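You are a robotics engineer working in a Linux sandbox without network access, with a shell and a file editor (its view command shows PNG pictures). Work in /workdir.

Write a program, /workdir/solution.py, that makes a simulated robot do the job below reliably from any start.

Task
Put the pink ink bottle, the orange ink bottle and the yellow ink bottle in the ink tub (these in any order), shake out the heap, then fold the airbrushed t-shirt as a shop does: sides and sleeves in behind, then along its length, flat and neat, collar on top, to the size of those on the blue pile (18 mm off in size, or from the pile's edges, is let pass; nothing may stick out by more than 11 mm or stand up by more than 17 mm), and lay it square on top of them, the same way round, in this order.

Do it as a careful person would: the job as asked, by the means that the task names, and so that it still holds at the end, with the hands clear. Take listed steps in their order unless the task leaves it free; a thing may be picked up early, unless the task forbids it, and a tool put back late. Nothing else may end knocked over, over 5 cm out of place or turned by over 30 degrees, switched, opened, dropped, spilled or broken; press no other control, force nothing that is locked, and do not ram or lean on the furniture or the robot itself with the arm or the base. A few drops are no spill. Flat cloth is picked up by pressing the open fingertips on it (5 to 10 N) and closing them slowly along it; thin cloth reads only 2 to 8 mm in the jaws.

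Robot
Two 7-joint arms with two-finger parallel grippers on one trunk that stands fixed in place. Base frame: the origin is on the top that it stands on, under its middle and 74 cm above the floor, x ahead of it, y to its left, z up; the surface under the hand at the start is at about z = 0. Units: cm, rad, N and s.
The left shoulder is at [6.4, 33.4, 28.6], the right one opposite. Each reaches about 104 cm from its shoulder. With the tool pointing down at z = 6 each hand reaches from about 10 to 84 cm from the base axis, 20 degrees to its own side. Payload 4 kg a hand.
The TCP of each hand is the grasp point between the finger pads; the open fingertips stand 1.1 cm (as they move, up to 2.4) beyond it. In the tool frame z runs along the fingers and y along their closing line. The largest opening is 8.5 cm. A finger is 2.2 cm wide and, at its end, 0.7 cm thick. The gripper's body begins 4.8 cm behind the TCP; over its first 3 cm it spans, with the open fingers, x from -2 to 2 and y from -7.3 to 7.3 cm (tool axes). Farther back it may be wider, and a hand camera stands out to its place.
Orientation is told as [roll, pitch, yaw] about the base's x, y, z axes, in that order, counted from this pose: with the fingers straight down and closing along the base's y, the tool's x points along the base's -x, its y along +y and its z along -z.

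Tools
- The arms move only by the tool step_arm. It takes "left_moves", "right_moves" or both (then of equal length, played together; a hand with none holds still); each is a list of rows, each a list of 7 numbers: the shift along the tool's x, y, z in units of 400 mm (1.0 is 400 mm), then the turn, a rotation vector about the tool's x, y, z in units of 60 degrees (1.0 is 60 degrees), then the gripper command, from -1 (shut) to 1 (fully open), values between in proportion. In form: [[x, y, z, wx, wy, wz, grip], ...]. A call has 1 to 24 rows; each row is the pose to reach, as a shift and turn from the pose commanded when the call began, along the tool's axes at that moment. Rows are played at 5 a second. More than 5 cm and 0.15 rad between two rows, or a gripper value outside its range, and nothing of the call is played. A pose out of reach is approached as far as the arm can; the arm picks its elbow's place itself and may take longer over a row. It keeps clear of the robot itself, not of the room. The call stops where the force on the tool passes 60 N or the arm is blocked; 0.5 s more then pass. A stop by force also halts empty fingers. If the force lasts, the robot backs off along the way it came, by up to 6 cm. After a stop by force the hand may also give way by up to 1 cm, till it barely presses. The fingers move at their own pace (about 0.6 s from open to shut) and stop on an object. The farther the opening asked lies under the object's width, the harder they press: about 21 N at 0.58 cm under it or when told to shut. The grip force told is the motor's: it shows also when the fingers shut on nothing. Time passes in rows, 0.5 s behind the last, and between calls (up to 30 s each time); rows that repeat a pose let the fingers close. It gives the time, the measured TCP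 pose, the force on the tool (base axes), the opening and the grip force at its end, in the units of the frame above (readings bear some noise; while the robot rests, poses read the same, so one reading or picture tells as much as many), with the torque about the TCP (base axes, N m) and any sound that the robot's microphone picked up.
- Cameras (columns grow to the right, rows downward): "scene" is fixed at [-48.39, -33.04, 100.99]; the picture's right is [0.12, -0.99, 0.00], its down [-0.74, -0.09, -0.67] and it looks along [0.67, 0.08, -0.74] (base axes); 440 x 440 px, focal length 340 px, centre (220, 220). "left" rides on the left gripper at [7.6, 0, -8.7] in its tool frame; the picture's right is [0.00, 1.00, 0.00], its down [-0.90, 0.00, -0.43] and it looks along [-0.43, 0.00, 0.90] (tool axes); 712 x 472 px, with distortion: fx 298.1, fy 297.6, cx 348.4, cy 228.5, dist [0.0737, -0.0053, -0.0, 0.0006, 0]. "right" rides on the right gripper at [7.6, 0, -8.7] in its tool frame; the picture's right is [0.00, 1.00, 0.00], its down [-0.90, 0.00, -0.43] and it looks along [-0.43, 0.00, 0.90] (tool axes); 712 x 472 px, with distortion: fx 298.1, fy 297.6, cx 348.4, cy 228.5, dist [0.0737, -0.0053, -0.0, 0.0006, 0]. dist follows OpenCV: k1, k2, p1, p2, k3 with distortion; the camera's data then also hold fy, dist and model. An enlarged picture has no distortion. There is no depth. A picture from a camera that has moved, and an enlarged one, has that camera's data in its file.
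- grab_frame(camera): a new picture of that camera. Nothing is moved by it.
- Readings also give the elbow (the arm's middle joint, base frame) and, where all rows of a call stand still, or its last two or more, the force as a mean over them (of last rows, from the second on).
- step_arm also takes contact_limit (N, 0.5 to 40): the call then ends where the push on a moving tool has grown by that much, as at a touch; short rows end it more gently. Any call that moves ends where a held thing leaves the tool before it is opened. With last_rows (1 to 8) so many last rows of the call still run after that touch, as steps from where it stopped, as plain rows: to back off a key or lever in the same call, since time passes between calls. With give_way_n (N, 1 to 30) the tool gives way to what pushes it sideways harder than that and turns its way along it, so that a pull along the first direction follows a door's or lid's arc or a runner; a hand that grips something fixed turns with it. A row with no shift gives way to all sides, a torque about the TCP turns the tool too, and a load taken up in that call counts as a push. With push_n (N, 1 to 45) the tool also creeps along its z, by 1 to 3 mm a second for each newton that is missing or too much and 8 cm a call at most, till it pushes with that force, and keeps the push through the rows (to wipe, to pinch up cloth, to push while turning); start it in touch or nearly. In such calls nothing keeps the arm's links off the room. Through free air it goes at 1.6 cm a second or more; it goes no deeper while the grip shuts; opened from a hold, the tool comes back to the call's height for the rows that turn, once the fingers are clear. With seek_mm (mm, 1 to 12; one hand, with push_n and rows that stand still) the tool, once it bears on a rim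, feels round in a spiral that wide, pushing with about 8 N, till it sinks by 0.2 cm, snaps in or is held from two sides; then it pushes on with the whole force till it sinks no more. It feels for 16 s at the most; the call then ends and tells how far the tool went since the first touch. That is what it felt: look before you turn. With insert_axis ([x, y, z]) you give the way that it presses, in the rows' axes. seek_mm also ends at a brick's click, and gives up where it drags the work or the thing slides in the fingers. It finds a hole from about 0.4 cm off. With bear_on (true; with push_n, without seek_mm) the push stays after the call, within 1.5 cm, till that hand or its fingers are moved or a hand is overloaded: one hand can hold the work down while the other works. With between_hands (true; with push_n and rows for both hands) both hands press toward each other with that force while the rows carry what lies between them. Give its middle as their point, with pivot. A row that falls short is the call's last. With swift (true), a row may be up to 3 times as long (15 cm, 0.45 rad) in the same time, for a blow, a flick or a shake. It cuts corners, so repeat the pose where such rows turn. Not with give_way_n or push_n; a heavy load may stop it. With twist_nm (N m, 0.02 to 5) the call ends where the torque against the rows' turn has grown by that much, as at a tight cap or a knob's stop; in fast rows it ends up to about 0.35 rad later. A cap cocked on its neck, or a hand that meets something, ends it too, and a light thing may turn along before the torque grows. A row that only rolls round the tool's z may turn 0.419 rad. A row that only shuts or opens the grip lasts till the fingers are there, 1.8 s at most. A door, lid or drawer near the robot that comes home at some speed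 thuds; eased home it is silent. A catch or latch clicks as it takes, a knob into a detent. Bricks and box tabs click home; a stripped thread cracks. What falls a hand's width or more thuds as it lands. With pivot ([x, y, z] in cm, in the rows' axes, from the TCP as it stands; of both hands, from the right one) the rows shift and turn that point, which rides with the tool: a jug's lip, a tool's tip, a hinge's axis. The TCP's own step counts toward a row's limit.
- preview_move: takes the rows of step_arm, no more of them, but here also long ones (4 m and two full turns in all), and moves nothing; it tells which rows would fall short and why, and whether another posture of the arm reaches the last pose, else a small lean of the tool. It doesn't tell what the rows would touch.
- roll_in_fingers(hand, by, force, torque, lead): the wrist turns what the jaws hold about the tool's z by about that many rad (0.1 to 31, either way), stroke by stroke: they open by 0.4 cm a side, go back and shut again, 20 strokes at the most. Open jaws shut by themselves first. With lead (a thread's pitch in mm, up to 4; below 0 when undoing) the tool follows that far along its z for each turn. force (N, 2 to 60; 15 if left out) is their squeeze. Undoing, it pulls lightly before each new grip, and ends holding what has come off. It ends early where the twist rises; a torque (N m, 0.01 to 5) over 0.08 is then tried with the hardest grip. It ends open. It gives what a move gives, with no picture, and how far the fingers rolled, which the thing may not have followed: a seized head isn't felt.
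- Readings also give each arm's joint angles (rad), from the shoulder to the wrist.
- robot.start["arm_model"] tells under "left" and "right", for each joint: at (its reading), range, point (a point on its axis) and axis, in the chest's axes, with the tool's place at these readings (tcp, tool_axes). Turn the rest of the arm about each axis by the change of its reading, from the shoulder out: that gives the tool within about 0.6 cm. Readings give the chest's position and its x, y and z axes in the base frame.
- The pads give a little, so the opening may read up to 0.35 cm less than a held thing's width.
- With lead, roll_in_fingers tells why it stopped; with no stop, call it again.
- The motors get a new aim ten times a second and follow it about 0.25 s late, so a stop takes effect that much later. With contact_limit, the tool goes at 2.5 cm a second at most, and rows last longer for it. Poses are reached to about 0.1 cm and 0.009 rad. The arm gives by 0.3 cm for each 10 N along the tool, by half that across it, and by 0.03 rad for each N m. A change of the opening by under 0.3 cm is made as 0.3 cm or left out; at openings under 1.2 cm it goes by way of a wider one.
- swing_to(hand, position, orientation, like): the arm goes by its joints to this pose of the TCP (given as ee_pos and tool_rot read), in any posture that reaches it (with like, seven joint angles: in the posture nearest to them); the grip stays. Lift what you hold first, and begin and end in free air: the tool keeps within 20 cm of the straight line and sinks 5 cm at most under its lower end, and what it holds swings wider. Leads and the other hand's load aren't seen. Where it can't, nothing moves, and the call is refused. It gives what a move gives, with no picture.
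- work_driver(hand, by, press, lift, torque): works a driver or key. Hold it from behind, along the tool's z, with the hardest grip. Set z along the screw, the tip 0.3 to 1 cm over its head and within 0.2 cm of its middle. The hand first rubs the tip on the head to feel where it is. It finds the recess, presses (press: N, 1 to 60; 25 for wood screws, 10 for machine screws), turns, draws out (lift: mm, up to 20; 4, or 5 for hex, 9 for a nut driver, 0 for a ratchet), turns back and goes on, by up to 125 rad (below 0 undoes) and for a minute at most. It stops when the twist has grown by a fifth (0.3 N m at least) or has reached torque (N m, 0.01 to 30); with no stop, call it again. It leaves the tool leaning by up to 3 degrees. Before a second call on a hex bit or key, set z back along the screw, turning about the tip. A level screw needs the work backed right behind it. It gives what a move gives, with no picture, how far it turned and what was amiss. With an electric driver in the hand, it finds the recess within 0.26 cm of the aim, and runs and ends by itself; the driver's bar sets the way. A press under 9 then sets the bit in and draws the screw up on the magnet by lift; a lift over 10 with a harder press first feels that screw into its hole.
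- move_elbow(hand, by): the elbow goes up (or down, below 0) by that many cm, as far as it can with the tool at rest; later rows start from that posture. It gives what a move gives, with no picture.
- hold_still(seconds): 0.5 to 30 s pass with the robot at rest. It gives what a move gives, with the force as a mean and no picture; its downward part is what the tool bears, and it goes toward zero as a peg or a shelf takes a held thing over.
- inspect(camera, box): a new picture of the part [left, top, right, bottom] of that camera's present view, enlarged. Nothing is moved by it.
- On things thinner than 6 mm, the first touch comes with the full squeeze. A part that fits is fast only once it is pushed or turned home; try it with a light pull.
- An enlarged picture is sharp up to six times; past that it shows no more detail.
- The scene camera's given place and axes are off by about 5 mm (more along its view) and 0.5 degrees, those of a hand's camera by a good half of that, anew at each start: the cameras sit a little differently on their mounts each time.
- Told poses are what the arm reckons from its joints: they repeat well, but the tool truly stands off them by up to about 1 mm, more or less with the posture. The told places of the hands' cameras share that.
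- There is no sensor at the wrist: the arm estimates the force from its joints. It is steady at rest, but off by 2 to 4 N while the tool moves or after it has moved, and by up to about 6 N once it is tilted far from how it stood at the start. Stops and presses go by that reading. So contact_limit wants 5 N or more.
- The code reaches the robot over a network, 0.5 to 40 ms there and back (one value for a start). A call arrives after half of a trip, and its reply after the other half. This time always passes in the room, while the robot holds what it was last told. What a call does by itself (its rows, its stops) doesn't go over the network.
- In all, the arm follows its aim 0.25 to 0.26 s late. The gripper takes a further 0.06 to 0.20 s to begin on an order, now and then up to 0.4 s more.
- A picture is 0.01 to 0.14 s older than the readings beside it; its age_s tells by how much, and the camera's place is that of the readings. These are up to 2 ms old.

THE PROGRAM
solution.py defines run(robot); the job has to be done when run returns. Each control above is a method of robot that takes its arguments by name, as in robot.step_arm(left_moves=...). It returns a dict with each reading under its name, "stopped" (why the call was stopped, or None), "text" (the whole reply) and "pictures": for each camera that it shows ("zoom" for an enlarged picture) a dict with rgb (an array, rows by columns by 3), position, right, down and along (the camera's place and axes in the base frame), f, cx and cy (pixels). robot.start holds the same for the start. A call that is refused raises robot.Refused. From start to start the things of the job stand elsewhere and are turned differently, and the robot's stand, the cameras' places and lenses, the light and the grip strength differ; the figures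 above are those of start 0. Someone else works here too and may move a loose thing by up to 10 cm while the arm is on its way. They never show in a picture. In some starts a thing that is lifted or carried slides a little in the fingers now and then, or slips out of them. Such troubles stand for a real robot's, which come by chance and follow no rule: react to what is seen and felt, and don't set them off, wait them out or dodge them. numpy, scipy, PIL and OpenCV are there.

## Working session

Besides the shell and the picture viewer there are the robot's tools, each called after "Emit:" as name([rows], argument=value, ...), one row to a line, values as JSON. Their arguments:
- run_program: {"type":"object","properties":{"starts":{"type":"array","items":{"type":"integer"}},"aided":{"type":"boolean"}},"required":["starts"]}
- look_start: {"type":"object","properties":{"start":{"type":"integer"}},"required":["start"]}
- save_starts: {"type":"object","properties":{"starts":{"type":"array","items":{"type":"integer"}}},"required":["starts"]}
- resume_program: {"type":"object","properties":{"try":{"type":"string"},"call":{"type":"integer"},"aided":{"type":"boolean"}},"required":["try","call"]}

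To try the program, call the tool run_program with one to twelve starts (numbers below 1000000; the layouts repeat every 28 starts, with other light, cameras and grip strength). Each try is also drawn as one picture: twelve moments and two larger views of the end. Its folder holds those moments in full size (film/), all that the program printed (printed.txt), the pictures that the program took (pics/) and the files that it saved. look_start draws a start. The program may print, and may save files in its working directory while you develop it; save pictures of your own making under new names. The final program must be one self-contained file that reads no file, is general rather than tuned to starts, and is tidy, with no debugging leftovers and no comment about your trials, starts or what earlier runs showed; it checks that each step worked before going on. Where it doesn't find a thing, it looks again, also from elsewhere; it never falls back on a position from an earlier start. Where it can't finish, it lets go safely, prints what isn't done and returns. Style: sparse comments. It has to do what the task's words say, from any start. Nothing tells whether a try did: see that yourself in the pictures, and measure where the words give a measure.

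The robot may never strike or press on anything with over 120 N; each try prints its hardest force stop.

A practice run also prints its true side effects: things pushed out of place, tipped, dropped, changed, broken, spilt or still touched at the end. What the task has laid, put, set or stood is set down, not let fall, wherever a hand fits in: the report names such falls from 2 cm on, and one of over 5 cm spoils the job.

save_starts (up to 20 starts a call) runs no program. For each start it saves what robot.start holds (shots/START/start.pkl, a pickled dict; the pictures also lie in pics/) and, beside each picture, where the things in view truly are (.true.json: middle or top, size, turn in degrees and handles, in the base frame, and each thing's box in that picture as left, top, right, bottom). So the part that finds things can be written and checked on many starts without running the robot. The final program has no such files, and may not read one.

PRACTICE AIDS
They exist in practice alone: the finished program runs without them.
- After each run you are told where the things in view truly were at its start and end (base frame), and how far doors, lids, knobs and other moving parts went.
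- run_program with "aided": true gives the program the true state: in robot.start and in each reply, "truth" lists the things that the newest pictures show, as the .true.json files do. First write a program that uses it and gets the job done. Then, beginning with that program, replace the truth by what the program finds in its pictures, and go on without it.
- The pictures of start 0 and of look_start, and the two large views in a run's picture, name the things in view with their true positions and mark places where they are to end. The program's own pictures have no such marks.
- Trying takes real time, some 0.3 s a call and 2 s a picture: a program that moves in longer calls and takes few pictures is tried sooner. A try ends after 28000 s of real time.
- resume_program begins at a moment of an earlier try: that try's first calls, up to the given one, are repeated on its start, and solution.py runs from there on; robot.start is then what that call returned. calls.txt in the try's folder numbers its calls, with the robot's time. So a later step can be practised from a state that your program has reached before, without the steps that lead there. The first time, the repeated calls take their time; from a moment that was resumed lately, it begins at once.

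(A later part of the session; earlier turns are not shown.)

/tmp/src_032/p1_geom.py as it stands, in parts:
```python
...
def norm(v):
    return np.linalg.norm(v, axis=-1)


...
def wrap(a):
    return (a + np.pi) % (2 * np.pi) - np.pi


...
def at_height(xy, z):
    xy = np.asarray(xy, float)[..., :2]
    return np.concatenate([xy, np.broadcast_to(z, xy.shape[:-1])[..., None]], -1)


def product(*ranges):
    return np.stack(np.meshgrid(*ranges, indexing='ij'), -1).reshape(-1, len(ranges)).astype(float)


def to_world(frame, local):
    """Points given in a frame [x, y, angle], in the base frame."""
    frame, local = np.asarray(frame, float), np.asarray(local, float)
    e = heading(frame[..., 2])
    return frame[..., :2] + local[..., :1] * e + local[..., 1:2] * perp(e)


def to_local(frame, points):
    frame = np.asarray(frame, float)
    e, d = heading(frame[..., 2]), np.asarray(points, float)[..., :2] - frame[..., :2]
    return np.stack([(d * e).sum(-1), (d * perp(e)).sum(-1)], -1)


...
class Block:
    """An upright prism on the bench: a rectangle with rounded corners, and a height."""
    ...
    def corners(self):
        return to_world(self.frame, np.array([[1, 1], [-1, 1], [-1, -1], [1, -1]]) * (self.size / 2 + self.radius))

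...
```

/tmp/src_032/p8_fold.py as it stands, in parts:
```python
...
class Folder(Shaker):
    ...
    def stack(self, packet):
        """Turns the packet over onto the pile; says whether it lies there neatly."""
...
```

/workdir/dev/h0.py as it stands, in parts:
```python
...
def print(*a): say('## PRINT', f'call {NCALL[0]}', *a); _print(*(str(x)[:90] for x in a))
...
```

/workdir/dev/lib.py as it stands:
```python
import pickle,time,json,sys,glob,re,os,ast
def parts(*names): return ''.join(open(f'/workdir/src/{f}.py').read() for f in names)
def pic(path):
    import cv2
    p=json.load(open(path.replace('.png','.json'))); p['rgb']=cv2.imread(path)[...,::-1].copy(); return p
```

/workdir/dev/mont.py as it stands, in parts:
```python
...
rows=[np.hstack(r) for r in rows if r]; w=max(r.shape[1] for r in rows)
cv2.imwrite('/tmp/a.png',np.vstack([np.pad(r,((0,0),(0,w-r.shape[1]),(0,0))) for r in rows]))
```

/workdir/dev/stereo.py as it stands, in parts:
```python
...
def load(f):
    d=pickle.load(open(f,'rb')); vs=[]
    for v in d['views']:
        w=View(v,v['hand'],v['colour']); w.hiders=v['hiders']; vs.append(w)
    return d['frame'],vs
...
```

View /workdir/runs/032_start50/film.png

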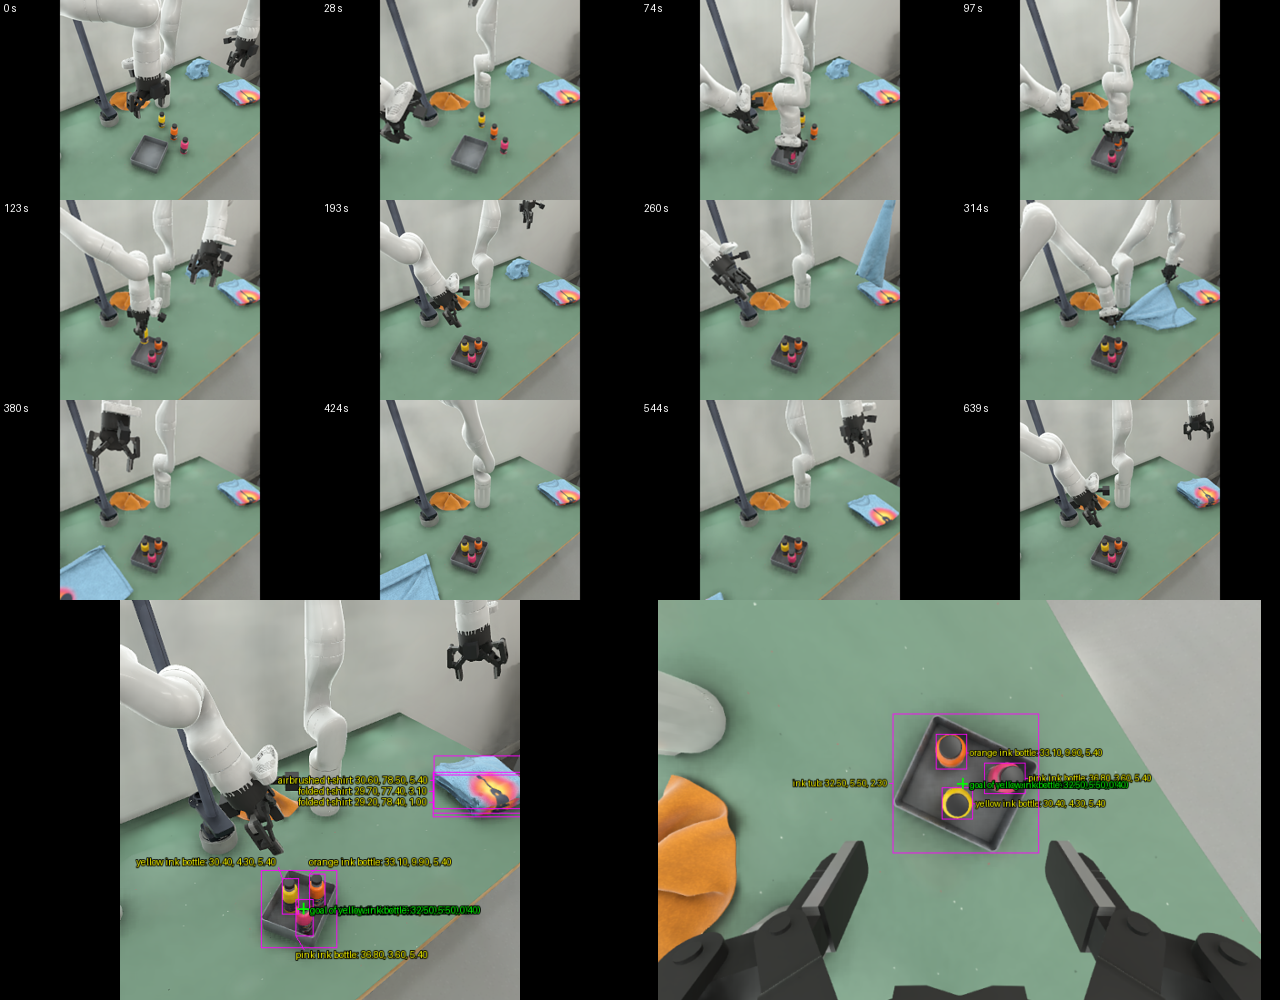

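```bash
cd /workdir; sed -n 1,175p src/p4_things.py; cat > /tmp/al.py <<'E'
import sys; sys.path.insert(0,'/workdir/dev')
from rep import *
import re
def nums(s): return np.array([float(x) for x in re.findall(r'-?\d+\.?\d*(?:e-?\d+)?',s)])
for run in sys.argv[1:]:
  for p in sorted(glob.glob(f'/workdir/runs/{run}_start*')):
    s=int(p.split('start')[1]); last=None; print('==',run,s)
    for f in sorted(glob.glob(p+'/v*.pkl')):
        d=pickle.load(open(f,'rb')); e=d['extra']
        if not e: continue
        tp=[x for x in e['pile'] if x['centre'][2]>2]; t=e['shirt']; on=t and 'centre' in t and t['centre'][2]>4.2
        fresh=bool(tp)
        if tp: last=np.array([*tp[0]['centre'][:2],np.radians(tp[0]['yaw']+90)])
        if last is None or norm(last[:2]-d['frame'][:2])>3: 
            print('  ',f[-7:-4],'on' if on else 'bare','no truth'); continue
        out=f"   {f[-7:-4]} {'on  ' if on else 'bare'} {'T' if fresh else '-'} est {to_local(last,d['frame'])} {np.degrees(wrap(d['frame'][2]-last[2])):.1f}"
        if on: out+=f" mid {to_local(last,t['centre'])} corners {to_local(last,t['corners']).ravel()} neck {to_local(last,t['neck'])}"
        print(out)
E
python /tmp/al.py 032 031
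```

```text
# ---------------------------------------------------------------- the things on the bench

TUB_SIZE, TUB_HEIGHT = np.array([15., 13.]), 4.5
PILE_SIZE, PILE_HEIGHT = np.array([23., 21.]), 4.1  # the size only starts the search
BOTTLE_RADIUS, BOTTLE_HEIGHT = 1.8, 9.9


def standing(xy):
    return Block([*xy, 0], [0, 0], BOTTLE_HEIGHT + .4, BOTTLE_RADIUS)


def find_tub(room, views, near):
    grid = Grid(near, 16, .3)
    evidence = np.minimum(*(Mosaic(grid, views, z)(lambda view: 1. * view.grey() - view.bench()) for z in (.3, TUB_HEIGHT)))
    evidence[room.bench.distance(grid.xy) > 0] = 0
    tub, match = fit_rectangle(grid, evidence, TUB_SIZE, TUB_HEIGHT)
    return tub if match > .4 else None


def find_pile(views, near, height=PILE_HEIGHT):
    """The top shirt of the pile, its frame pointing from the print to the collar, and how clearly it was seen."""
    grid = Grid(near, 24, .25)
    mosaic = Mosaic(grid, views, height - 1.4)
    cloth = mosaic(lambda view: np.maximum(view.shirt(), ~view.bench() & (view.light < 4.2)))
    pile, match = fit_rectangle(grid, (2 * cloth - 1) * mosaic.seen, PILE_SIZE, height + .2, True)
    printed = (mosaic(View.inked) > .5) & (pile.distance(grid.xy) < 0)
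    if grid.area(printed) < 25:
        return pile, 0.
    quarters = np.round(wrap(angle(pile.xy - grid.xy[printed].mean(0)) - pile.frame[2]) / (np.pi / 2))
    pile.frame[2] += quarters * np.pi / 2
    pile.size = pile.size[::-1] if quarters % 2 else pile.size
    return pile, match


def find_things(room, views):
    """Enters the pile, the heap, the tub and the rags in the room; returns what was not found."""
    grid = Grid(room.bench.corners(), 2, .5)
    mosaic, on_bench = Mosaic(grid, views, 2.), room.bench.distance(grid.xy) < 1
    inked = (mosaic(View.inked) > .5) & on_bench
    blue = grid.opened((mosaic(View.shirt) > .7) & on_bench & ~inked, 1.)
    shirts = []
    for part in grid.parts(grid.opened(blue | inked, 2.5), 70):
        if grid.area(part & blue) > 100:
            shirts.append(part)
        else:
            whole = ndimage.binary_dilation(part, iterations=12, mask=inked)
            room.things[f'rag {len(room.things)}'] = Lump(grid.outline(whole), 5.5)
    piles = [find_pile(views, grid.xy[part].mean(0)) for part in shirts]
    if piles and max(match for _, match in piles) > .4:
        room.things['pile'] = max(piles, key=lambda found: found[1])[0]
        heaps = [part for part in shirts if room.things['pile'].distance(grid.xy[part].mean(0)) > 0]
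        if heaps:
            room.things['heap'] = Lump(grid.outline(heaps[0]), 9.)
    grey = np.minimum(mosaic(View.grey), 1 - 4 * mosaic(View.bench)) > .5
    for part in grid.parts(grid.opened(grey & (room.bench.distance(grid.xy) < -3), 2.), 50):
        tub = find_tub(room, views, grid.xy[part].mean(0))
        if tub:
            room.things['tub'] = tub
            break
    spot_bottles(room, views, INKS)
    return [name for name in ('pile', 'heap', 'tub', *INKS) if name not in room.things]


def ink_spot(room, view, ink):
    """The pixel in the middle of a bottle's coloured body, or None."""
    mask, twin = view.inked(ink), room.things.get({'orange': 'yellow', 'yellow': 'orange'}.get(ink)) if view.dazzled else None
    if view.dazzled and ink == 'orange' and ink in room.things:
        mask |= view.inked('yellow')
    _, _, stats, pixels = cv2.connectedComponentsWithStats(mask.astype(np.uint8))
    coloured = [thing for name, thing in room.things.items() if name.startswith(('pile', 'heap', 'rag'))]
    spots = []
    for i in 1 + np.argsort(-stats[1:, 4])[:8]:
        point, low = at_height(view.ground(pixels[i], 5.), 5.), view.ground(pixels[i], 3.)
        area = stats[i, 4] * (norm(point - view.position) / view.focal[0]) ** 2
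        around = point + np.array([[1.5, 0, 0], [-1.5, 0, 0], [0, 1.5, 0], [0, -1.5, 0]])
        if (2.5 < area < 28 and view.sees(around).all() and room.bench.distance(point) < 0
                and all(thing.distance(low) > 1.5 for thing in coloured) and not (twin and twin.distance(point) < .7)):
            astray = min(room.things[ink].distance(point), 12.) if ink in room.things else 0.
            spots.append((area - .7 * astray, i))
    return pixels[max(spots)[1]] if spots else None


def spot_bottles(room, views, inks):
    """Enters each bottle, as standing, where its best view shows it; returns the inks that were seen."""
    seen = []
    for ink in inks:
        places, quality = [], []
        for view in views:
            pixel = ink_spot(room, view, ink)
            if pixel is not None:
                xy = view.ground(pixel, 5.)
                places.append(xy + .5 * unit(xy - view.position[:2]))
                quality.append(view.ray(pixel)[2] ** 4 * 20 / view.position[2])
        if places:
            votes = (norm(np.array(places)[:, None] - places) < 4).sum(1)
            room.things[ink] = standing(places[np.argmax(votes + quality)])
            seen.append(ink)
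    return seen


def look_round(rig):
    """Maps the bench and everything on it."""
    views = [rig.view(camera, rig.robot.start['pictures'][camera]) for camera in ('scene', *HANDS)]
    rig.room = Room(*find_bench(views))
    rig.unwind()
    views += [rig.view(hand) for hand in HANDS]
    for thorough in (.55, .9, 1.3):
        rig.survey(views, thorough)
        rig.room, rig.posts = Room(*find_bench(views)), {}
        missing = find_things(rig.room, views)
        if not missing:
            return
    raise Failed('not found: ' + ', '.join(missing))


# ---------------------------------------------------------------- the bottles

BOTTLE_LEANS = np.arange(-7, 9) * np.pi / 20
BOTTLE_HOLD, HOVER = 7., 13.
CARRY_HEIGHT = 23.  # clears the other bottles even if the held one slides down to its cap


def stands(bottle):
    return bottle.height > BOTTLE_HEIGHT


def outside_tub(room):
    return [ink for ink in INKS if ink not in room.things or room.things['tub'].distance(room.things[ink].xy) > -1]


def standing_near(room, xy, reach):
    return [ink for ink in INKS if ink in room.things and stands(room.things[ink]) and norm(room.things[ink].xy - xy) < reach]


def tub_spots(room):
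    """The places in the tub for the remaining bottles that leave most room between all of them."""
    spots = to_world(room.things['tub'].frame, product(np.linspace(-3.6, 3.6, 5), [-2.6, 0., 2.6]))
    remaining, gaps = outside_tub(room), norm(spots[:, None] - spots) - BOTTLE_RADIUS
    np.fill_diagonal(gaps, np.min([room.things[ink].distance(spots) for ink in INKS if ink not in remaining] + [gaps.max(1)], 0))
    return spots[max(map(list, itertools.combinations(range(len(spots)), len(remaining))), key=lambda i: gaps[i][:, i].min())]


def bench_spots(room, near):
    spots = near + product(np.arange(-32, 33, 8), np.arange(-32, 33, 8))
    return spots[np.argsort(.05 * norm(spots - near) - np.minimum(room.free(spots), 11))[:10]]


def best_holds(room, hand, options, ignore, give=0.):
    """For each lean, the score and the state of the best of its options; by the give they may come nearer to low things."""
    low = [name for name, thing in room.things.items() if thing.height < 6]
    margin = np.min([room.margin(hand, options, ignore=ignore) + give, room.margin(hand, options, ignore=[*ignore, *low]),
                     room.margin(hand, changed(options, (0, 0, HOVER)))], 0)
    score = np.minimum(margin, 4) + 4 * np.minimum(margin - 1, 0) - .3 * np.abs(options[..., 3] - azimuth(hand, options))
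    return score.max(1), options[np.arange(len(options)), score.argmax(1)]


def upright_holds(room, hand, spots, opening, ignore=()):
    """The best holds on a bottle that stands on one of these spots."""
    xy = np.repeat(spots, 35, 0)
    yaw = azimuth(hand, xy) + np.tile(np.linspace(-2.6, 2.6, 35), len(spots))
    return best_holds(room, hand, state(xy, BOTTLE_HOLD, yaw, BOTTLE_LEANS[:, None, None] * heading(yaw), opening), ignore)


def lying_holds(room, hand, ink):
    """The best holds on a lying bottle: it is taken aslant, so that the lean the other way stands it up."""
    bottle, opening = room.things[ink], 5.4
    along, slant, roll = heading(bottle.frame[2]), np.pi / 2 - np.abs(BOTTLE_LEANS), np.linspace(-.34, .34, 5)
    square = state(bottle.xy, 0., bottle.frame[2] + np.pi * (BOTTLE_LEANS < 0), -slant[:, None] * along)
    axes = rot(roll * along[0], roll * along[1], 0) @ tool_axes(square)[:, None]
    lowest = np.max([np.abs(axes[..., 2, :]) @ [1.1, gap / 2 + .7, tip_length(gap)] for gap in (2 * BOTTLE_RADIUS, opening)], 0)
    back = (lowest + .15 - BOTTLE_RADIUS) / np.maximum(-axes[..., 2, 2], .3)
    position = at_height(bottle.xy - np.cos(slant)[:, None, None] * along, BOTTLE_RADIUS) - back[..., None] * axes[..., 2]
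    score, holds = best_holds(room, hand, state_of(position, axes, azimuth(hand, bottle.xy), opening), (ink,), 3.5)
    return score - 99 * (slant > 1.15), holds
== 032 36
   v01 bare T est [ 0.3 -0.3] -2.1
   v23 bare T est [ 0.3 -0.3] -1.8
   v26 bare T est [ 0.3 -0.3] -2.0
   v27 bare T est [ 0.1 -0.3] -1.4
   v28 on   T est [ 0.8 -0.2] -3.0 mid [ 0.5 -0.3] corners [ -9.3  10.6 -10.1 -10.   11.6 -10.9  11.1   9.6] neck [12.7 -1. ]
   v29 on   T est [ 0.8 -0.2] -3.0 mid [ 0.5 -0.3] corners [ -9.3  10.6 -10.1 -10.   11.6 -10.9  11.1   9.6] neck [12.7 -1. ]
   v30 on   T est [ 0.9 -0.8] -2.6 mid [ 0.5 -0.3] corners [-10.1 -10.   11.5 -11.   11.2   9.6  -9.2  10.6] neck [12.7 -1. ]
   v31 on   T est [ 1.1 -0.6] -3.0 mid [ 0.4 -0.3] corners [ -9.4  10.6 -10.  -10.2  11.5 -11.   11.1   9.5] neck [12.6 -1. ]
   v32 on   T est [ 1.2 -0.6] -1.9 mid [ 0.4 -0.2] corners [ -9.4  10.7 -10.  -10.   11.6 -10.9  11.1   9.6] neck [12.6 -0.9]
== 032 39
   v01 bare T est [-0.1 -0.3] -2.4
   v14 bare T est [-0.  -0.3] -2.3
   v17 bare T est [-0.1 -0.3] -2.2
   v18 bare T est [-0.2 -0.6] -1.6
   v21 on   - est [-0.2 -0.3] 0.2 mid [-0.5 -0.4] corners [-11.4  -9.3  10.7 -11.6   9.9  11.6 -11.3   8.9] neck [11.7 -1.5]
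   v22 on   - est [-0.2 -0.3] 0.1 mid [-0.5 -0.4] corners [-11.4  -9.3  10.7 -11.6   9.9  11.6 -11.3   8.9] neck [11.7 -1.5]
   v23 on   T est [ 0.  -1.5] -1.5 mid [-0.5 -1.9] corners [-11.7 -10.6  10.1 -12.7  10.3  10.  -11.    8. ] neck [11.5 -3.3]
== 032 40
   v01 bare T est [-0.1 -0.2] -1.7
   v12 bare - est [-0.1  0.4] -1.5
   v15 bare - est [0.1 0.3] -1.4
   v16 bare T est [0.1 0. ] -1.1
   v17 on   T est [0.4 0.2] 1.4 mid [-0.1 -0.3] corners [-11.2   9.5 -10.9  -9.7   9.9 -12.2  11.5  11.2] neck [11.5  1.1]
   v18 on   T est [0.4 0.2] 1.4 mid [-0.1 -0.3] corners [-11.2   9.5 -10.9  -9.7   9.9 -12.2  11.5  11.2] neck [11.5  1.1]
   v19 on no truth
== 032 43
   v01 bare no truth
   v18 bare no truth
   v21 bare no truth
   v22 bare T est [-0.4 -0.2] -3.0
   v23 on   T est [0.2 0.8] -3.0 mid [-0.7  0.5] corners [-12.7  -8.2  10.3  -9.5  13.   11.2  -9.8   9.9] neck [11.1 -1. ]
   v24 on   T est [0.  0.8] -3.0 mid [-0.7  0.5] corners [-12.7  -8.2  10.3  -9.5  13.   11.2  -9.8   9.9] neck [11.1 -1. ]
   v25 on no truth
== 032 44
   v01 bare T est [0.4 0.1] -2.3
   v24 bare T est [ 0.3 -0.5] -2.5
   v25 bare T est [ 0.2 -0.5] -2.6
   v26 bare T est [ 0.4 -0.5] -2.7
   v27 on   - est [-0.3 -0.6] -0.7 mid [-1.4 -0.3] corners [-12.3 -10.   11.4 -10.3  11.2  11.5 -10.9  10.1] neck [10.4 -1.4]
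   v28 on   - est [-0.3 -0.7] -0.6 mid [-1.4 -0.3] corners [-12.3 -10.   11.4 -10.3  11.2  11.5 -10.9  10.1] neck [10.4 -1.4]
   v29 on no truth
   v30 on   T est [ 0.3 -1.2] -3.0 mid [-0.2 -1.3] corners [ -9.3   9.6 -11.4 -10.5  12.2 -11.3  13.   10.2] neck [11.6 -2.8]
== 032 46
   v01 bare T est [-0.4  0. ] -2.1
   v19 bare T est [-0.1 -0.5] -1.5
   v22 bare T est [-0.  -0.5] -1.7
   v23 bare T est [-0.6 -0.3] -1.4
   v24 on   T est [-0.2 -0.7] 0.2 mid [-0.7 -0.3] corners [-12.1   8.  -11.1  -9.9  11.3 -11.7  11.8   8.6] neck [10.2  1.7]
   v25 on   T est [-0.2 -0.7] -0.4 mid [-0.6 -0.2] corners [-11.7   8.5 -10.8  -9.7  11.3 -11.7  11.9   8.7] neck [10.4  1.6]
   v26 on   T est [-0.2 -0.7] -0.4 mid [-0.6 -0.2] corners [-11.7   8.5 -10.8  -9.7  11.3 -11.7  11.9   8.7] neck [10.4  1.6]
   v27 on no truth
   v28 on   T est [-0.5 -0. ] -1.0 mid [-0.6 -0.2] corners [-11.7   8.6 -10.9  -9.8  11.2 -11.8  12.    8.5] neck [10.5  1.6]
== 032 49
   v01 bare T est [ 0.5 -0.2] -1.9
   v22 bare T est [ 0.5 -0.3] -1.9
   v25 bare T est [ 0.6 -0.1] -2.1
   v26 bare T est [ 0.3 -0.2] -2.0
   v27 on   T est [ 0.3 -0.5] -1.0 mid [-0.9 -0.5] corners [-11.    9.5 -11.6  -9.8  10.5 -10.5  11.9   9.3] neck [10.8 -0.6]
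   v28 on   T est [ 0.2 -0.5] -1.1 mid [-0.9 -0.5] corners [-11.    9.5 -11.6  -9.8  10.5 -10.5  11.9   9.3] neck [10.8 -0.6]
   v29 on no truth
== 032 50
   v01 bare T est [-0.3  0.3] -1.9
   v12 bare T est [0.3 0.2] -1.9
   v15 bare T est [0.3 0.2] -1.8
   v16 bare no truth
   v17 on no truth
   v18 on no truth
   v19 on   T est [ 0.3 -0.9] -2.6 mid [-1.2 -1.2] corners [-12.3  -8.6   8.1 -13.6  10.5   9.5 -11.7   8.8] neck [10.5  0.5]
   v20 on   T est [-0.3 -1. ] -2.7 mid [-0.6 -1.3] corners [-11.4  -8.9   8.4 -13.9  11.1   9.3 -11.    8.9] neck [11.   0.3]
== 032 51
   v01 bare T est [0.5 0. ] -1.8
== 032 53
   v01 bare T est [ 0.1 -0.3] -2.1
   v12 bare T est [ 0.1 -0.3] -2.2
   v15 bare T est [ 0.1 -0.3] -2.3
   v16 bare T est [ 0.  -0.4] -1.6
   v17 on   T est [0.1 0.3] 0.9 mid [-0.4  0.8] corners [-11.5   8.6 -11.4  -8.4  10.   -9.3   9.3  12.8] neck [11.7  0.2]
   v18 on   T est [0.2 0.3] 0.9 mid [-0.4  0.8] corners [-11.5   8.6 -11.4  -8.4  10.   -9.3   9.3  12.8] neck [11.7  0.2]
   v19 on no truth
   v20 on no truth
== 032 54
   v01 bare T est [ 0.2 -0.5] -2.0
   v22 bare T est [0.5 0.1] -1.9
   v25 bare T est [0.6 0.1] -2.5
   v26 bare T est [-0.1 -0.4] -3.1
   v27 on   T est [ 0.2 -1. ] -5.6 mid [ 0.2 -0.6] corners [-11.2  -9.1  10.4 -12.2  12.1   8.9  -8.5  10.3] neck [12.3 -2.2]
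   v28 on   T est [ 0.2 -0.5] -4.5 mid [ 0.1 -0.2] corners [-10.9  -9.1  10.4 -11.8  11.8   9.7  -8.9  10.4] neck [12.3 -1.1]
   v29 on   T est [ 0.2 -0.6] -4.4 mid [ 0.1 -0.2] corners [-10.9  -9.1  10.4 -11.8  11.8   9.7  -8.9  10.4] neck [12.3 -1.1]
   v30 on no truth
   v31 on   T est [ 0.9 -0.1] -2.9 mid [ 0.4 -0.3] corners [-10.7  -9.2  10.6 -12.   12.2   9.6  -8.7  10.4] neck [12.5 -1.3]
   v32 on   T est [ 1.1 -0.1] -2.9 mid [ 0.4 -0.3] corners [-10.6  -9.2  10.6 -11.9  12.2   9.6  -8.6  10.3] neck [12.5 -1.3]
== 032 58
   v01 bare T est [-0.2 -0.3] -2.9
   v21 bare T est [-0.1 -0.3] -2.7
   v24 bare T est [ 0.  -0.5] -2.9
   v25 on   T est [-0.3 -0.8] -6.3 mid [-0.9 -0.6] corners [-12.1  -9.    8.9 -12.2  11.7   7.7 -10.2   9.8] neck [11.6 -1.1]
   v26 on   T est [-0.2 -0.5] -6.2 mid [-0.6 -0.3] corners [-11.6  -9.    9.1 -12.   11.8   8.6 -10.1   9.9] neck [11.7 -0.4]
   v27 on   T est [-0.1 -0.6] -6.4 mid [-0.6 -0.3] corners [-11.6  -9.    9.1 -12.   11.8   8.6 -10.1   9.9] neck [11.7 -0.4]
== 031 33
   v01 bare T est [0.4 0.1] -2.0
   v19 bare T est [ 0.3 -0.1] -2.2
   v22 bare T est [ 0.3 -0. ] -2.1
   v23 bare T est [-0.2  0.5] -1.9
   v24 on   T est [-0.8  0.4] -1.4 mid [-1.1  0.2] corners [-11.8  -9.1  10.  -12.4  10.5  10.1 -11.7  11.1] neck [11.1  0.1]
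   v25 on   T est [-0.8  0.4] -1.6 mid [-1.1  0.2] corners [-11.8  -9.1  10.  -12.4  10.5  10.1 -11.7  11.1] neck [11.1  0.1]
   v26 on   T est [-0.2  0.5] -2.0 mid [-1.1  0.3] corners [-11.8  -9.2  10.1 -12.4  10.4  10.1 -11.6  11.1] neck [11.2  0.2]
   v27 on   T est [-0.1  0.2] -1.2 mid [-1.1  0.1] corners [-11.8  -9.2  10.1 -12.4  10.4  10.1 -11.7  11. ] neck [11.1  0.1]
== 031 36
== 031 37
   v01 bare T est [-0.1  0.1] -2.3
   v18 bare T est [-0.1  0.1] -2.4
   v21 bare T est [-0.1  0.1] -2.4
   v22 on   T est [-0.6 -0.7] -5.5 mid [-0.9 -1.1] corners [-12.5  -9.7   8.7 -12.9  11.4   8.3 -10.9   9.7] neck [11.1 -2.1]
   v23 on   T est [-0.3 -0.5] -5.3 mid [-0.6 -0.7] corners [-11.7  -9.2   8.8 -12.9  11.7   8.8 -10.7   9.9] neck [11.5 -1.6]
   v24 on   T est [-0.1 -0.3] -4.6 mid [-0.4 -0.4] corners [-11.   -9.4   8.9 -12.9  11.7   9.  -10.7  10. ] neck [11.8 -0.9]
   v25 on   T est [-0.  -0.3] -4.5 mid [-0.4 -0.4] corners [-11.   -9.4   8.9 -12.9  11.7   9.  -10.7  10. ] neck [11.8 -0.9]
== 031 39
   v01 bare T est [-0.1 -0.3] -2.9
   v12 bare T est [-0.  -0.3] -2.3
   v15 bare T est [-0.  -0.3] -2.5
   v16 bare T est [-0.  -0.3] -1.9
   v17 on   T est [ 0.8 -0.6] -0.5 mid [ 0.7 -0.9] corners [ -9.7  10.4 -10.2  -9.7  11.5 -12.3  11.4  12.4] neck [12.6 -1.1]
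   v18 on   T est [ 0.9 -0.6] -0.4 mid [ 0.7 -0.9] corners [ -9.7  10.4 -10.2  -9.7  11.5 -12.3  11.4  12.4] neck [12.6 -1.1]
   v19 on no truth
   v20 on   T est [ 0.9 -0.6] 1.2 mid [ 0.9 -1. ] corners [-10.  -10.2  11.7 -12.2  11.4  12.5  -9.7  10.3] neck [12.6 -1.1]
== 031 41
   v01 bare T est [0.1 0.1] -2.7
== 031 42
   v01 bare no truth
   v14 bare no truth
   v17 bare no truth
   v18 bare T est [-0.3 -0.1] -2.0
   v19 on   T est [-0.6 -0.6] -3.6 mid [-1.4  0.3] corners [-11.1  10.5 -12.8  -8.6   9.8  -9.2  10.2   9.9] neck [10.6 -0.8]
   v20 on   T est [-0.5 -0.6] -3.9 mid [-1.4  0.3] corners [-11.1  10.5 -12.8  -8.6   9.8  -9.2  10.2   9.9] neck [10.6 -0.8]
   v21 on   T est [-0.9 -0.1] -3.1 mid [-1.4  0.1] corners [-11.   10.5 -12.7  -8.8   9.8  -9.3  10.3   9.8] neck [10.5 -0.9]
== 031 43
   v01 bare T est [ 0.1 -0.7] -2.0
== 031 46
   v01 bare T est [-0.4  0. ] -2.1
== 031 47
   v01 bare T est [-0.2 -0.5] -2.0
   v17 bare T est [-0.1 -0.5] -1.9
   v18 bare T est [-0.1 -0.4] -2.0
   v19 on   T est [-0.6 -0.7] -3.9 mid [-1.2 -0.4] corners [-11.    9.3 -12.4  -9.5  10.4 -11.5  10.7   8.4] neck [11.2 -2.6]
   v20 on   T est [-0.6 -0.6] -3.9 mid [-1.2 -0.4] corners [-11.    9.3 -12.4  -9.5  10.4 -11.5  10.7   8.4] neck [11.2 -2.6]
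== 031 51
   v01 bare T est [0.6 0.1] -1.7
== 031 52
   v01 bare T est [ 0.1 -0.1] -2.0
   v21 bare T est [ 0.1 -0.1] -1.6
   v24 bare T est [ 0.1 -0.1] -2.0
   v25 bare T est [ 0.  -0.1] -2.1
   v26 on   T est [ 0.5 -0.2] 2.6 mid [-0.6  0.7] corners [-11.7   9.9 -10.6  -9.9  11.8  -7.9   9.5  12.3] neck [11.7  1. ]
   v27 on   T est [ 0.4 -0.1] 2.4 mid [-0.8  0.8] corners [-11.7  10.  -10.7 -10.   11.7  -7.9   9.5  12.3] neck [11.5  0.8]
   v28 on   T est [ 0.3 -0.2] 2.1 mid [-0.9  0.8] corners [-11.7  10.  -10.8 -10.   11.7  -7.9   9.5  12.4] neck [11.1  0.6]
   v29 on   T est [ 0.3 -0.1] 1.0 mid [-0.9  0.9] corners [-11.8  10.5 -11.   -9.7  11.6  -8.    9.6  12.3] neck [11.   0.4]
   v30 on   T est [ 0.3 -0.1] 1.1 mid [-0.9  0.9] corners [-11.8  10.5 -11.   -9.7  11.6  -8.    9.6  12.3] neck [11.   0.4]
   v31 on   T est [0.1 0.5] 2.2 mid [-0.9  0.8] corners [-11.8  10.3 -10.9  -9.9  11.7  -8.    9.2  12. ] neck [11.1  0.4]
== 031 55
   v01 bare T est [-0.1 -0.4] -2.2
   v17 bare T est [-0.4 -0.1] -1.6
   v18 bare T est [-0.2 -0.1] -1.7
   v19 on   T est [-0.5 -0.7] -5.8 mid [-1.4 -0.7] corners [-12.8  -8.9  10.3 -12.7  10.2   8.1 -10.2  11. ] neck [10.1 -3.9]
   v20 on   T est [-0.4 -0.6] -5.6 mid [-1.2 -0.3] corners [-12.7  -8.6  10.4 -12.7  10.2   9.  -10.3  11.1] neck [10.4 -3.1]
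   v21 on   T est [-0.1 -0.5] -4.4 mid [-0.9  0.3] corners [-12.1  -8.3  10.9 -12.2  10.2  10.  -10.4  11.2] neck [10.9 -2.1]
   v22 on   T est [-0.2 -0.2] -4.4 mid [-0.9  0.3] corners [-12.1  -8.3  10.9 -12.2  10.2  10.  -10.4  11.2] neck [10.9 -2.1]
```

```bash
cd /workdir; cat > /tmp/fv.py <<'E'
import sys; sys.path.insert(0,'/workdir/dev')
from rep import *
ims=[]
for a in sys.argv[1:]:
    d,n=a.split(':'); D=pickle.load(open(f'/workdir/runs/{d[:3]}_start{d[4:]}/v{int(n):02d}.pkl','rb')); v=D['views'][0]; e=D['extra']
    def px(P):
        P=np.atleast_2d(P)-v['position']; q=np.stack([P@v['right'],P@v['down']],-1)/(P@v['along'])[:,None]; r2=(q**2).sum(1,keepdims=True)
        k=np.ravel(v['dist']); q=q*(1+k[0]*r2+k[1]*r2**2); return q*[v['f'],v['fy']]+[v['cx'],v['cy']]
    c=px(at_height(D['frame'][:2],5.))[0]; h=np.abs(px(at_height(to_world(D['frame'],15*product([-1,1],[-1,1])),5.))-c).max(); S=280/h
    M=np.array([[S,0,280-S*c[0]],[0,S,280-S*c[1]]]); im=cv2.warpAffine(v['rgb'],M,(560,560),flags=cv2.INTER_CUBIC).copy()
    for p in e['pile']:
        b=Block([*p['centre'][:2],np.radians(p['yaw']+90)],[24.4,21.5],0); q=(px(at_height(b.corners(),p['centre'][2]))-c)*S+280
        cv2.polylines(im,[q.round().astype(np.int32)],True,(255,0,0) if p['centre'][2]>2 else (0,0,255),1)
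    t=e['shirt']
    if t and 'corners' in t and t['centre'][2]>4:
        for q in (px(np.array(t['corners']))-c)*S+280: cv2.circle(im,tuple(q.round().astype(int).tolist()),3,(255,255,0),-1)
    cv2.putText(im,a,(3,16),0,.6,(255,255,0),1); ims.append(im)
while len(ims)%3: ims.append(0*im)
cv2.imwrite('/tmp/a.png',np.vstack([np.hstack(ims[i:i+3]) for i in range(0,len(ims),3)])[...,::-1])
E
python /tmp/fv.py 032.39:18 032.39:22 032.39:23 032.44:26 032.44:28 032.44:30 032.50:16 032.50:18 032.50:20; grep -A22 "checkpoint squared" runs/032_start39/log.txt | cut -c1-200 | grep -v PLACED
```

```text
## R=4002 call 280 checkpoint squared
[281 t=712.7 R=4003] step 1  |l [39.4, 39.86, 50.0] F[1.6, -1.0, -2.6] w8.5 e[9, 47, 68] 
[282 t=712.7 R=4004] grab  {'camera': 'left'} 
## PILE 282 [37.1  42.6   3.06] [23.62 21.11] 0.86 []
## R=4005 call 282 push [-1.1  39.95] left [37.52 27.12  1.43  1.6  -0.    0.16  8.5 ]
[283 t=718.7 R=4011] step 23  |l [37.59, 27.03, 10.43] F[2.6, -0.5, -1.5] w8.5 e[18, 9, 62] 
[284 t=722.4 R=4016] swin  {'hand': 'left'} |l [37.61, 27.13, 10.42] F[-1.5, -1.2, -0.6] w8.5 e[21, 28, 67] 
[285 t=726.9 R=4061] step 20  |l [36.84, 50.39, 1.48] F[-0.8, -3.3, -1.3] w8.5 e[30, 42, 62] 
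[286 t=730.2 R=4134] step 14  |l [36.31, 70.74, 1.51] F[-1.3, -2.3, -0.9] w8.5 e[23, 57, 59] 
[287 t=731.5 R=4140] step 4  |l [36.34, 68.13, 11.54] F[0.8, 0.8, -2.6] w8.5 e[18, 51, 65] 
[288 t=733.6 R=4142] step 7  |l [34.06, 76.73, 38.13] F[-0.5, -1.2, -1.7] w8.5 e[7, 43, 69] 
[289 t=733.6 R=4144] grab  {'camera': 'left'} 
## PILE 289 [35.1  83.27  3.08] [23.45 21.72] 0.86 [([35.1, 81.8, 3.1], 88.0, [21.5, 24.4, 2.1]), ([34.2, 82.4, 1.0], 87.0, [21.5, 24.4, 2.1])]
[290 t=737.9 R=4150] step 10  |r [24.48, -4.43, 26.05] F[0.0, -3.1, -1.0] w8.46 e[1, -36, 70] 
[291 t=737.9 R=4151] grab  {'camera': 'right'} 
## tub 291 [29.54  3.23  1.94] [29.54  3.24  1.93] [([29.7, 3.3, 0.4], 111.0)]
## PRINT call 291 Done.
```

View /tmp/a.png

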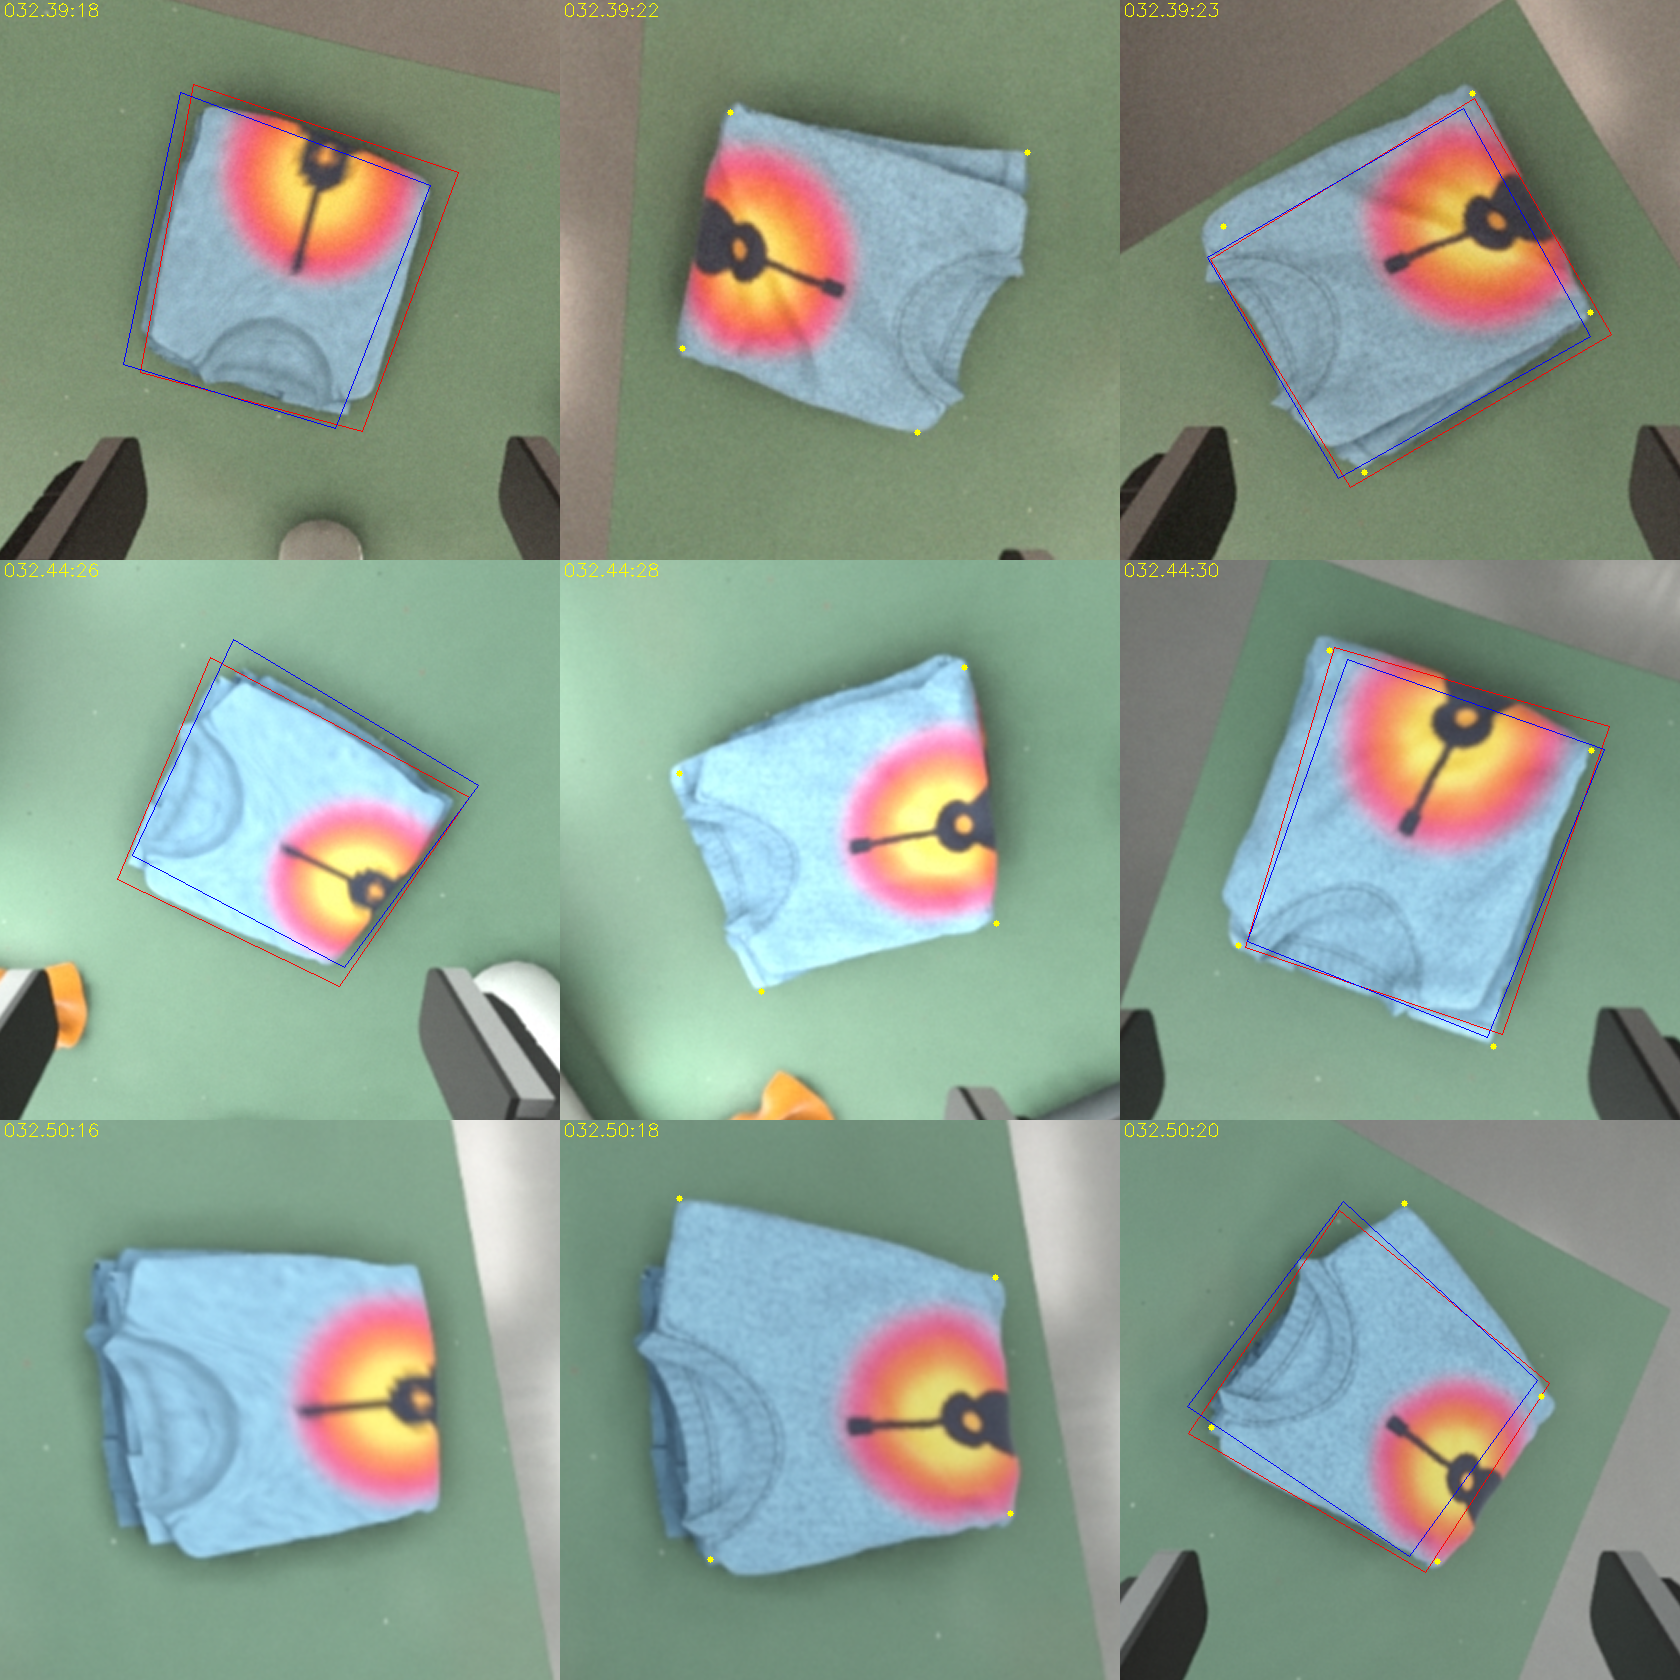

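```bash
cd /workdir; grep -hE " push " runs/03[12]_start*/log.txt | cut -c1-140; grep -ln "tilt" dev/e*.py
```

```text
## R=5253 call 303 push [ -2.77 -31.42] right [ 41.54 -25.89   1.43  -1.66  -0.01  -0.16   8.5 ]
## R=5329 call 310 push [-14.92   1.32] right [ 54.18 -72.42   1.43  -3.23  -0.16   0.01   8.5 ]
## R=3729 call 236 push [-3.01 -0.06] left [54.69 31.39  1.43  0.02 -0.16 -0.    8.5 ]
## R=3764 call 242 push [-0.95 51.31] left [35.53 15.64  1.43  1.59 -0.    0.16  8.5 ]
## R=3460 call 282 push [14.62 15.56] left [46.95  7.68  1.43  0.82  0.11  0.12  8.5 ]
## R=6522 call 529 push [14.66 20.18] left [37.54  1.61  1.43  0.94  0.09  0.13  8.5 ]
## R=5822 call 364 push [  0.49 -29.46] right [ 46.98 -26.24   1.43  -1.55   0.    -0.16   8.5 ]
## R=5874 call 371 push [-29.26  -0.48] right [ 62.87 -70.33   1.34  -3.13  -0.04  -0.     8.5 ]
## R=5998 call 377 push [-0.03  1.87] right [ 18.25 -86.44   1.43  -1.55  -0.     0.16   8.5 ]
## R=4005 call 282 push [-1.1  39.95] left [37.52 27.12  1.43  1.6  -0.    0.16  8.5 ]
## R=3307 call 229 push [-3.29 43.52] left [40.13 22.17  1.43  1.65 -0.01  0.16  8.5 ]
## R=4924 call 305 push [ 0.04 43.66] left [39.59 21.01  1.43  1.57  0.    0.16  8.5 ]
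## R=5791 call 365 push [  0.82 -27.07] right [ 34.4  -25.29   1.43  -1.54   0.    -0.16   8.5 ]
## R=5845 call 371 push [-23.73  -0.72] right [ 52.95 -67.61   1.43  -3.11  -0.16  -0.     8.5 ]
## R=4476 call 293 push [  3.78 -17.92] right [ 38.46 -32.31   1.43  -1.36   0.03  -0.16   8.5 ]
## R=4552 call 299 push [-25.61  -5.4 ] right [ 60.08 -62.11   1.43  -2.93  -0.16  -0.03   8.5 ]
## R=6221 call 396 push [-3.75 41.9 ] left [40.51 25.07  1.43  1.66 -0.01  0.16  8.5 ]
## R=3336 call 234 push [ 4.08 14.32] left [32.87 46.5   1.43  1.29  0.04  0.15  8.5 ]
## R=3405 call 239 push [-13.35   3.8 ] left [59.17 71.15  1.43  2.86 -0.15  0.04  8.5 ]
## R=3648 call 232 push [-5.28  0.29] left [55.26 32.46  1.43 -0.05 -0.16  0.01  8.5 ]
## R=3732 call 238 push [ 2.69 49.64] left [33.07 17.45  1.34  1.52  0.    0.04  8.5 ]
## R=5832 call 375 push [ 5.81 20.27] left [34.23 30.17  1.43  1.29  0.04  0.15  8.5 ]
## R=5881 call 381 push [-18.74   5.37] left [62.6  62.34  1.43  2.86 -0.15  0.04  8.5 ]
## R=5957 call 386 push [2.57 8.95] left [23.22 57.54  1.34  1.29  0.01  0.04  8.5 ]
dev/e3.py
dev/e8.py
```

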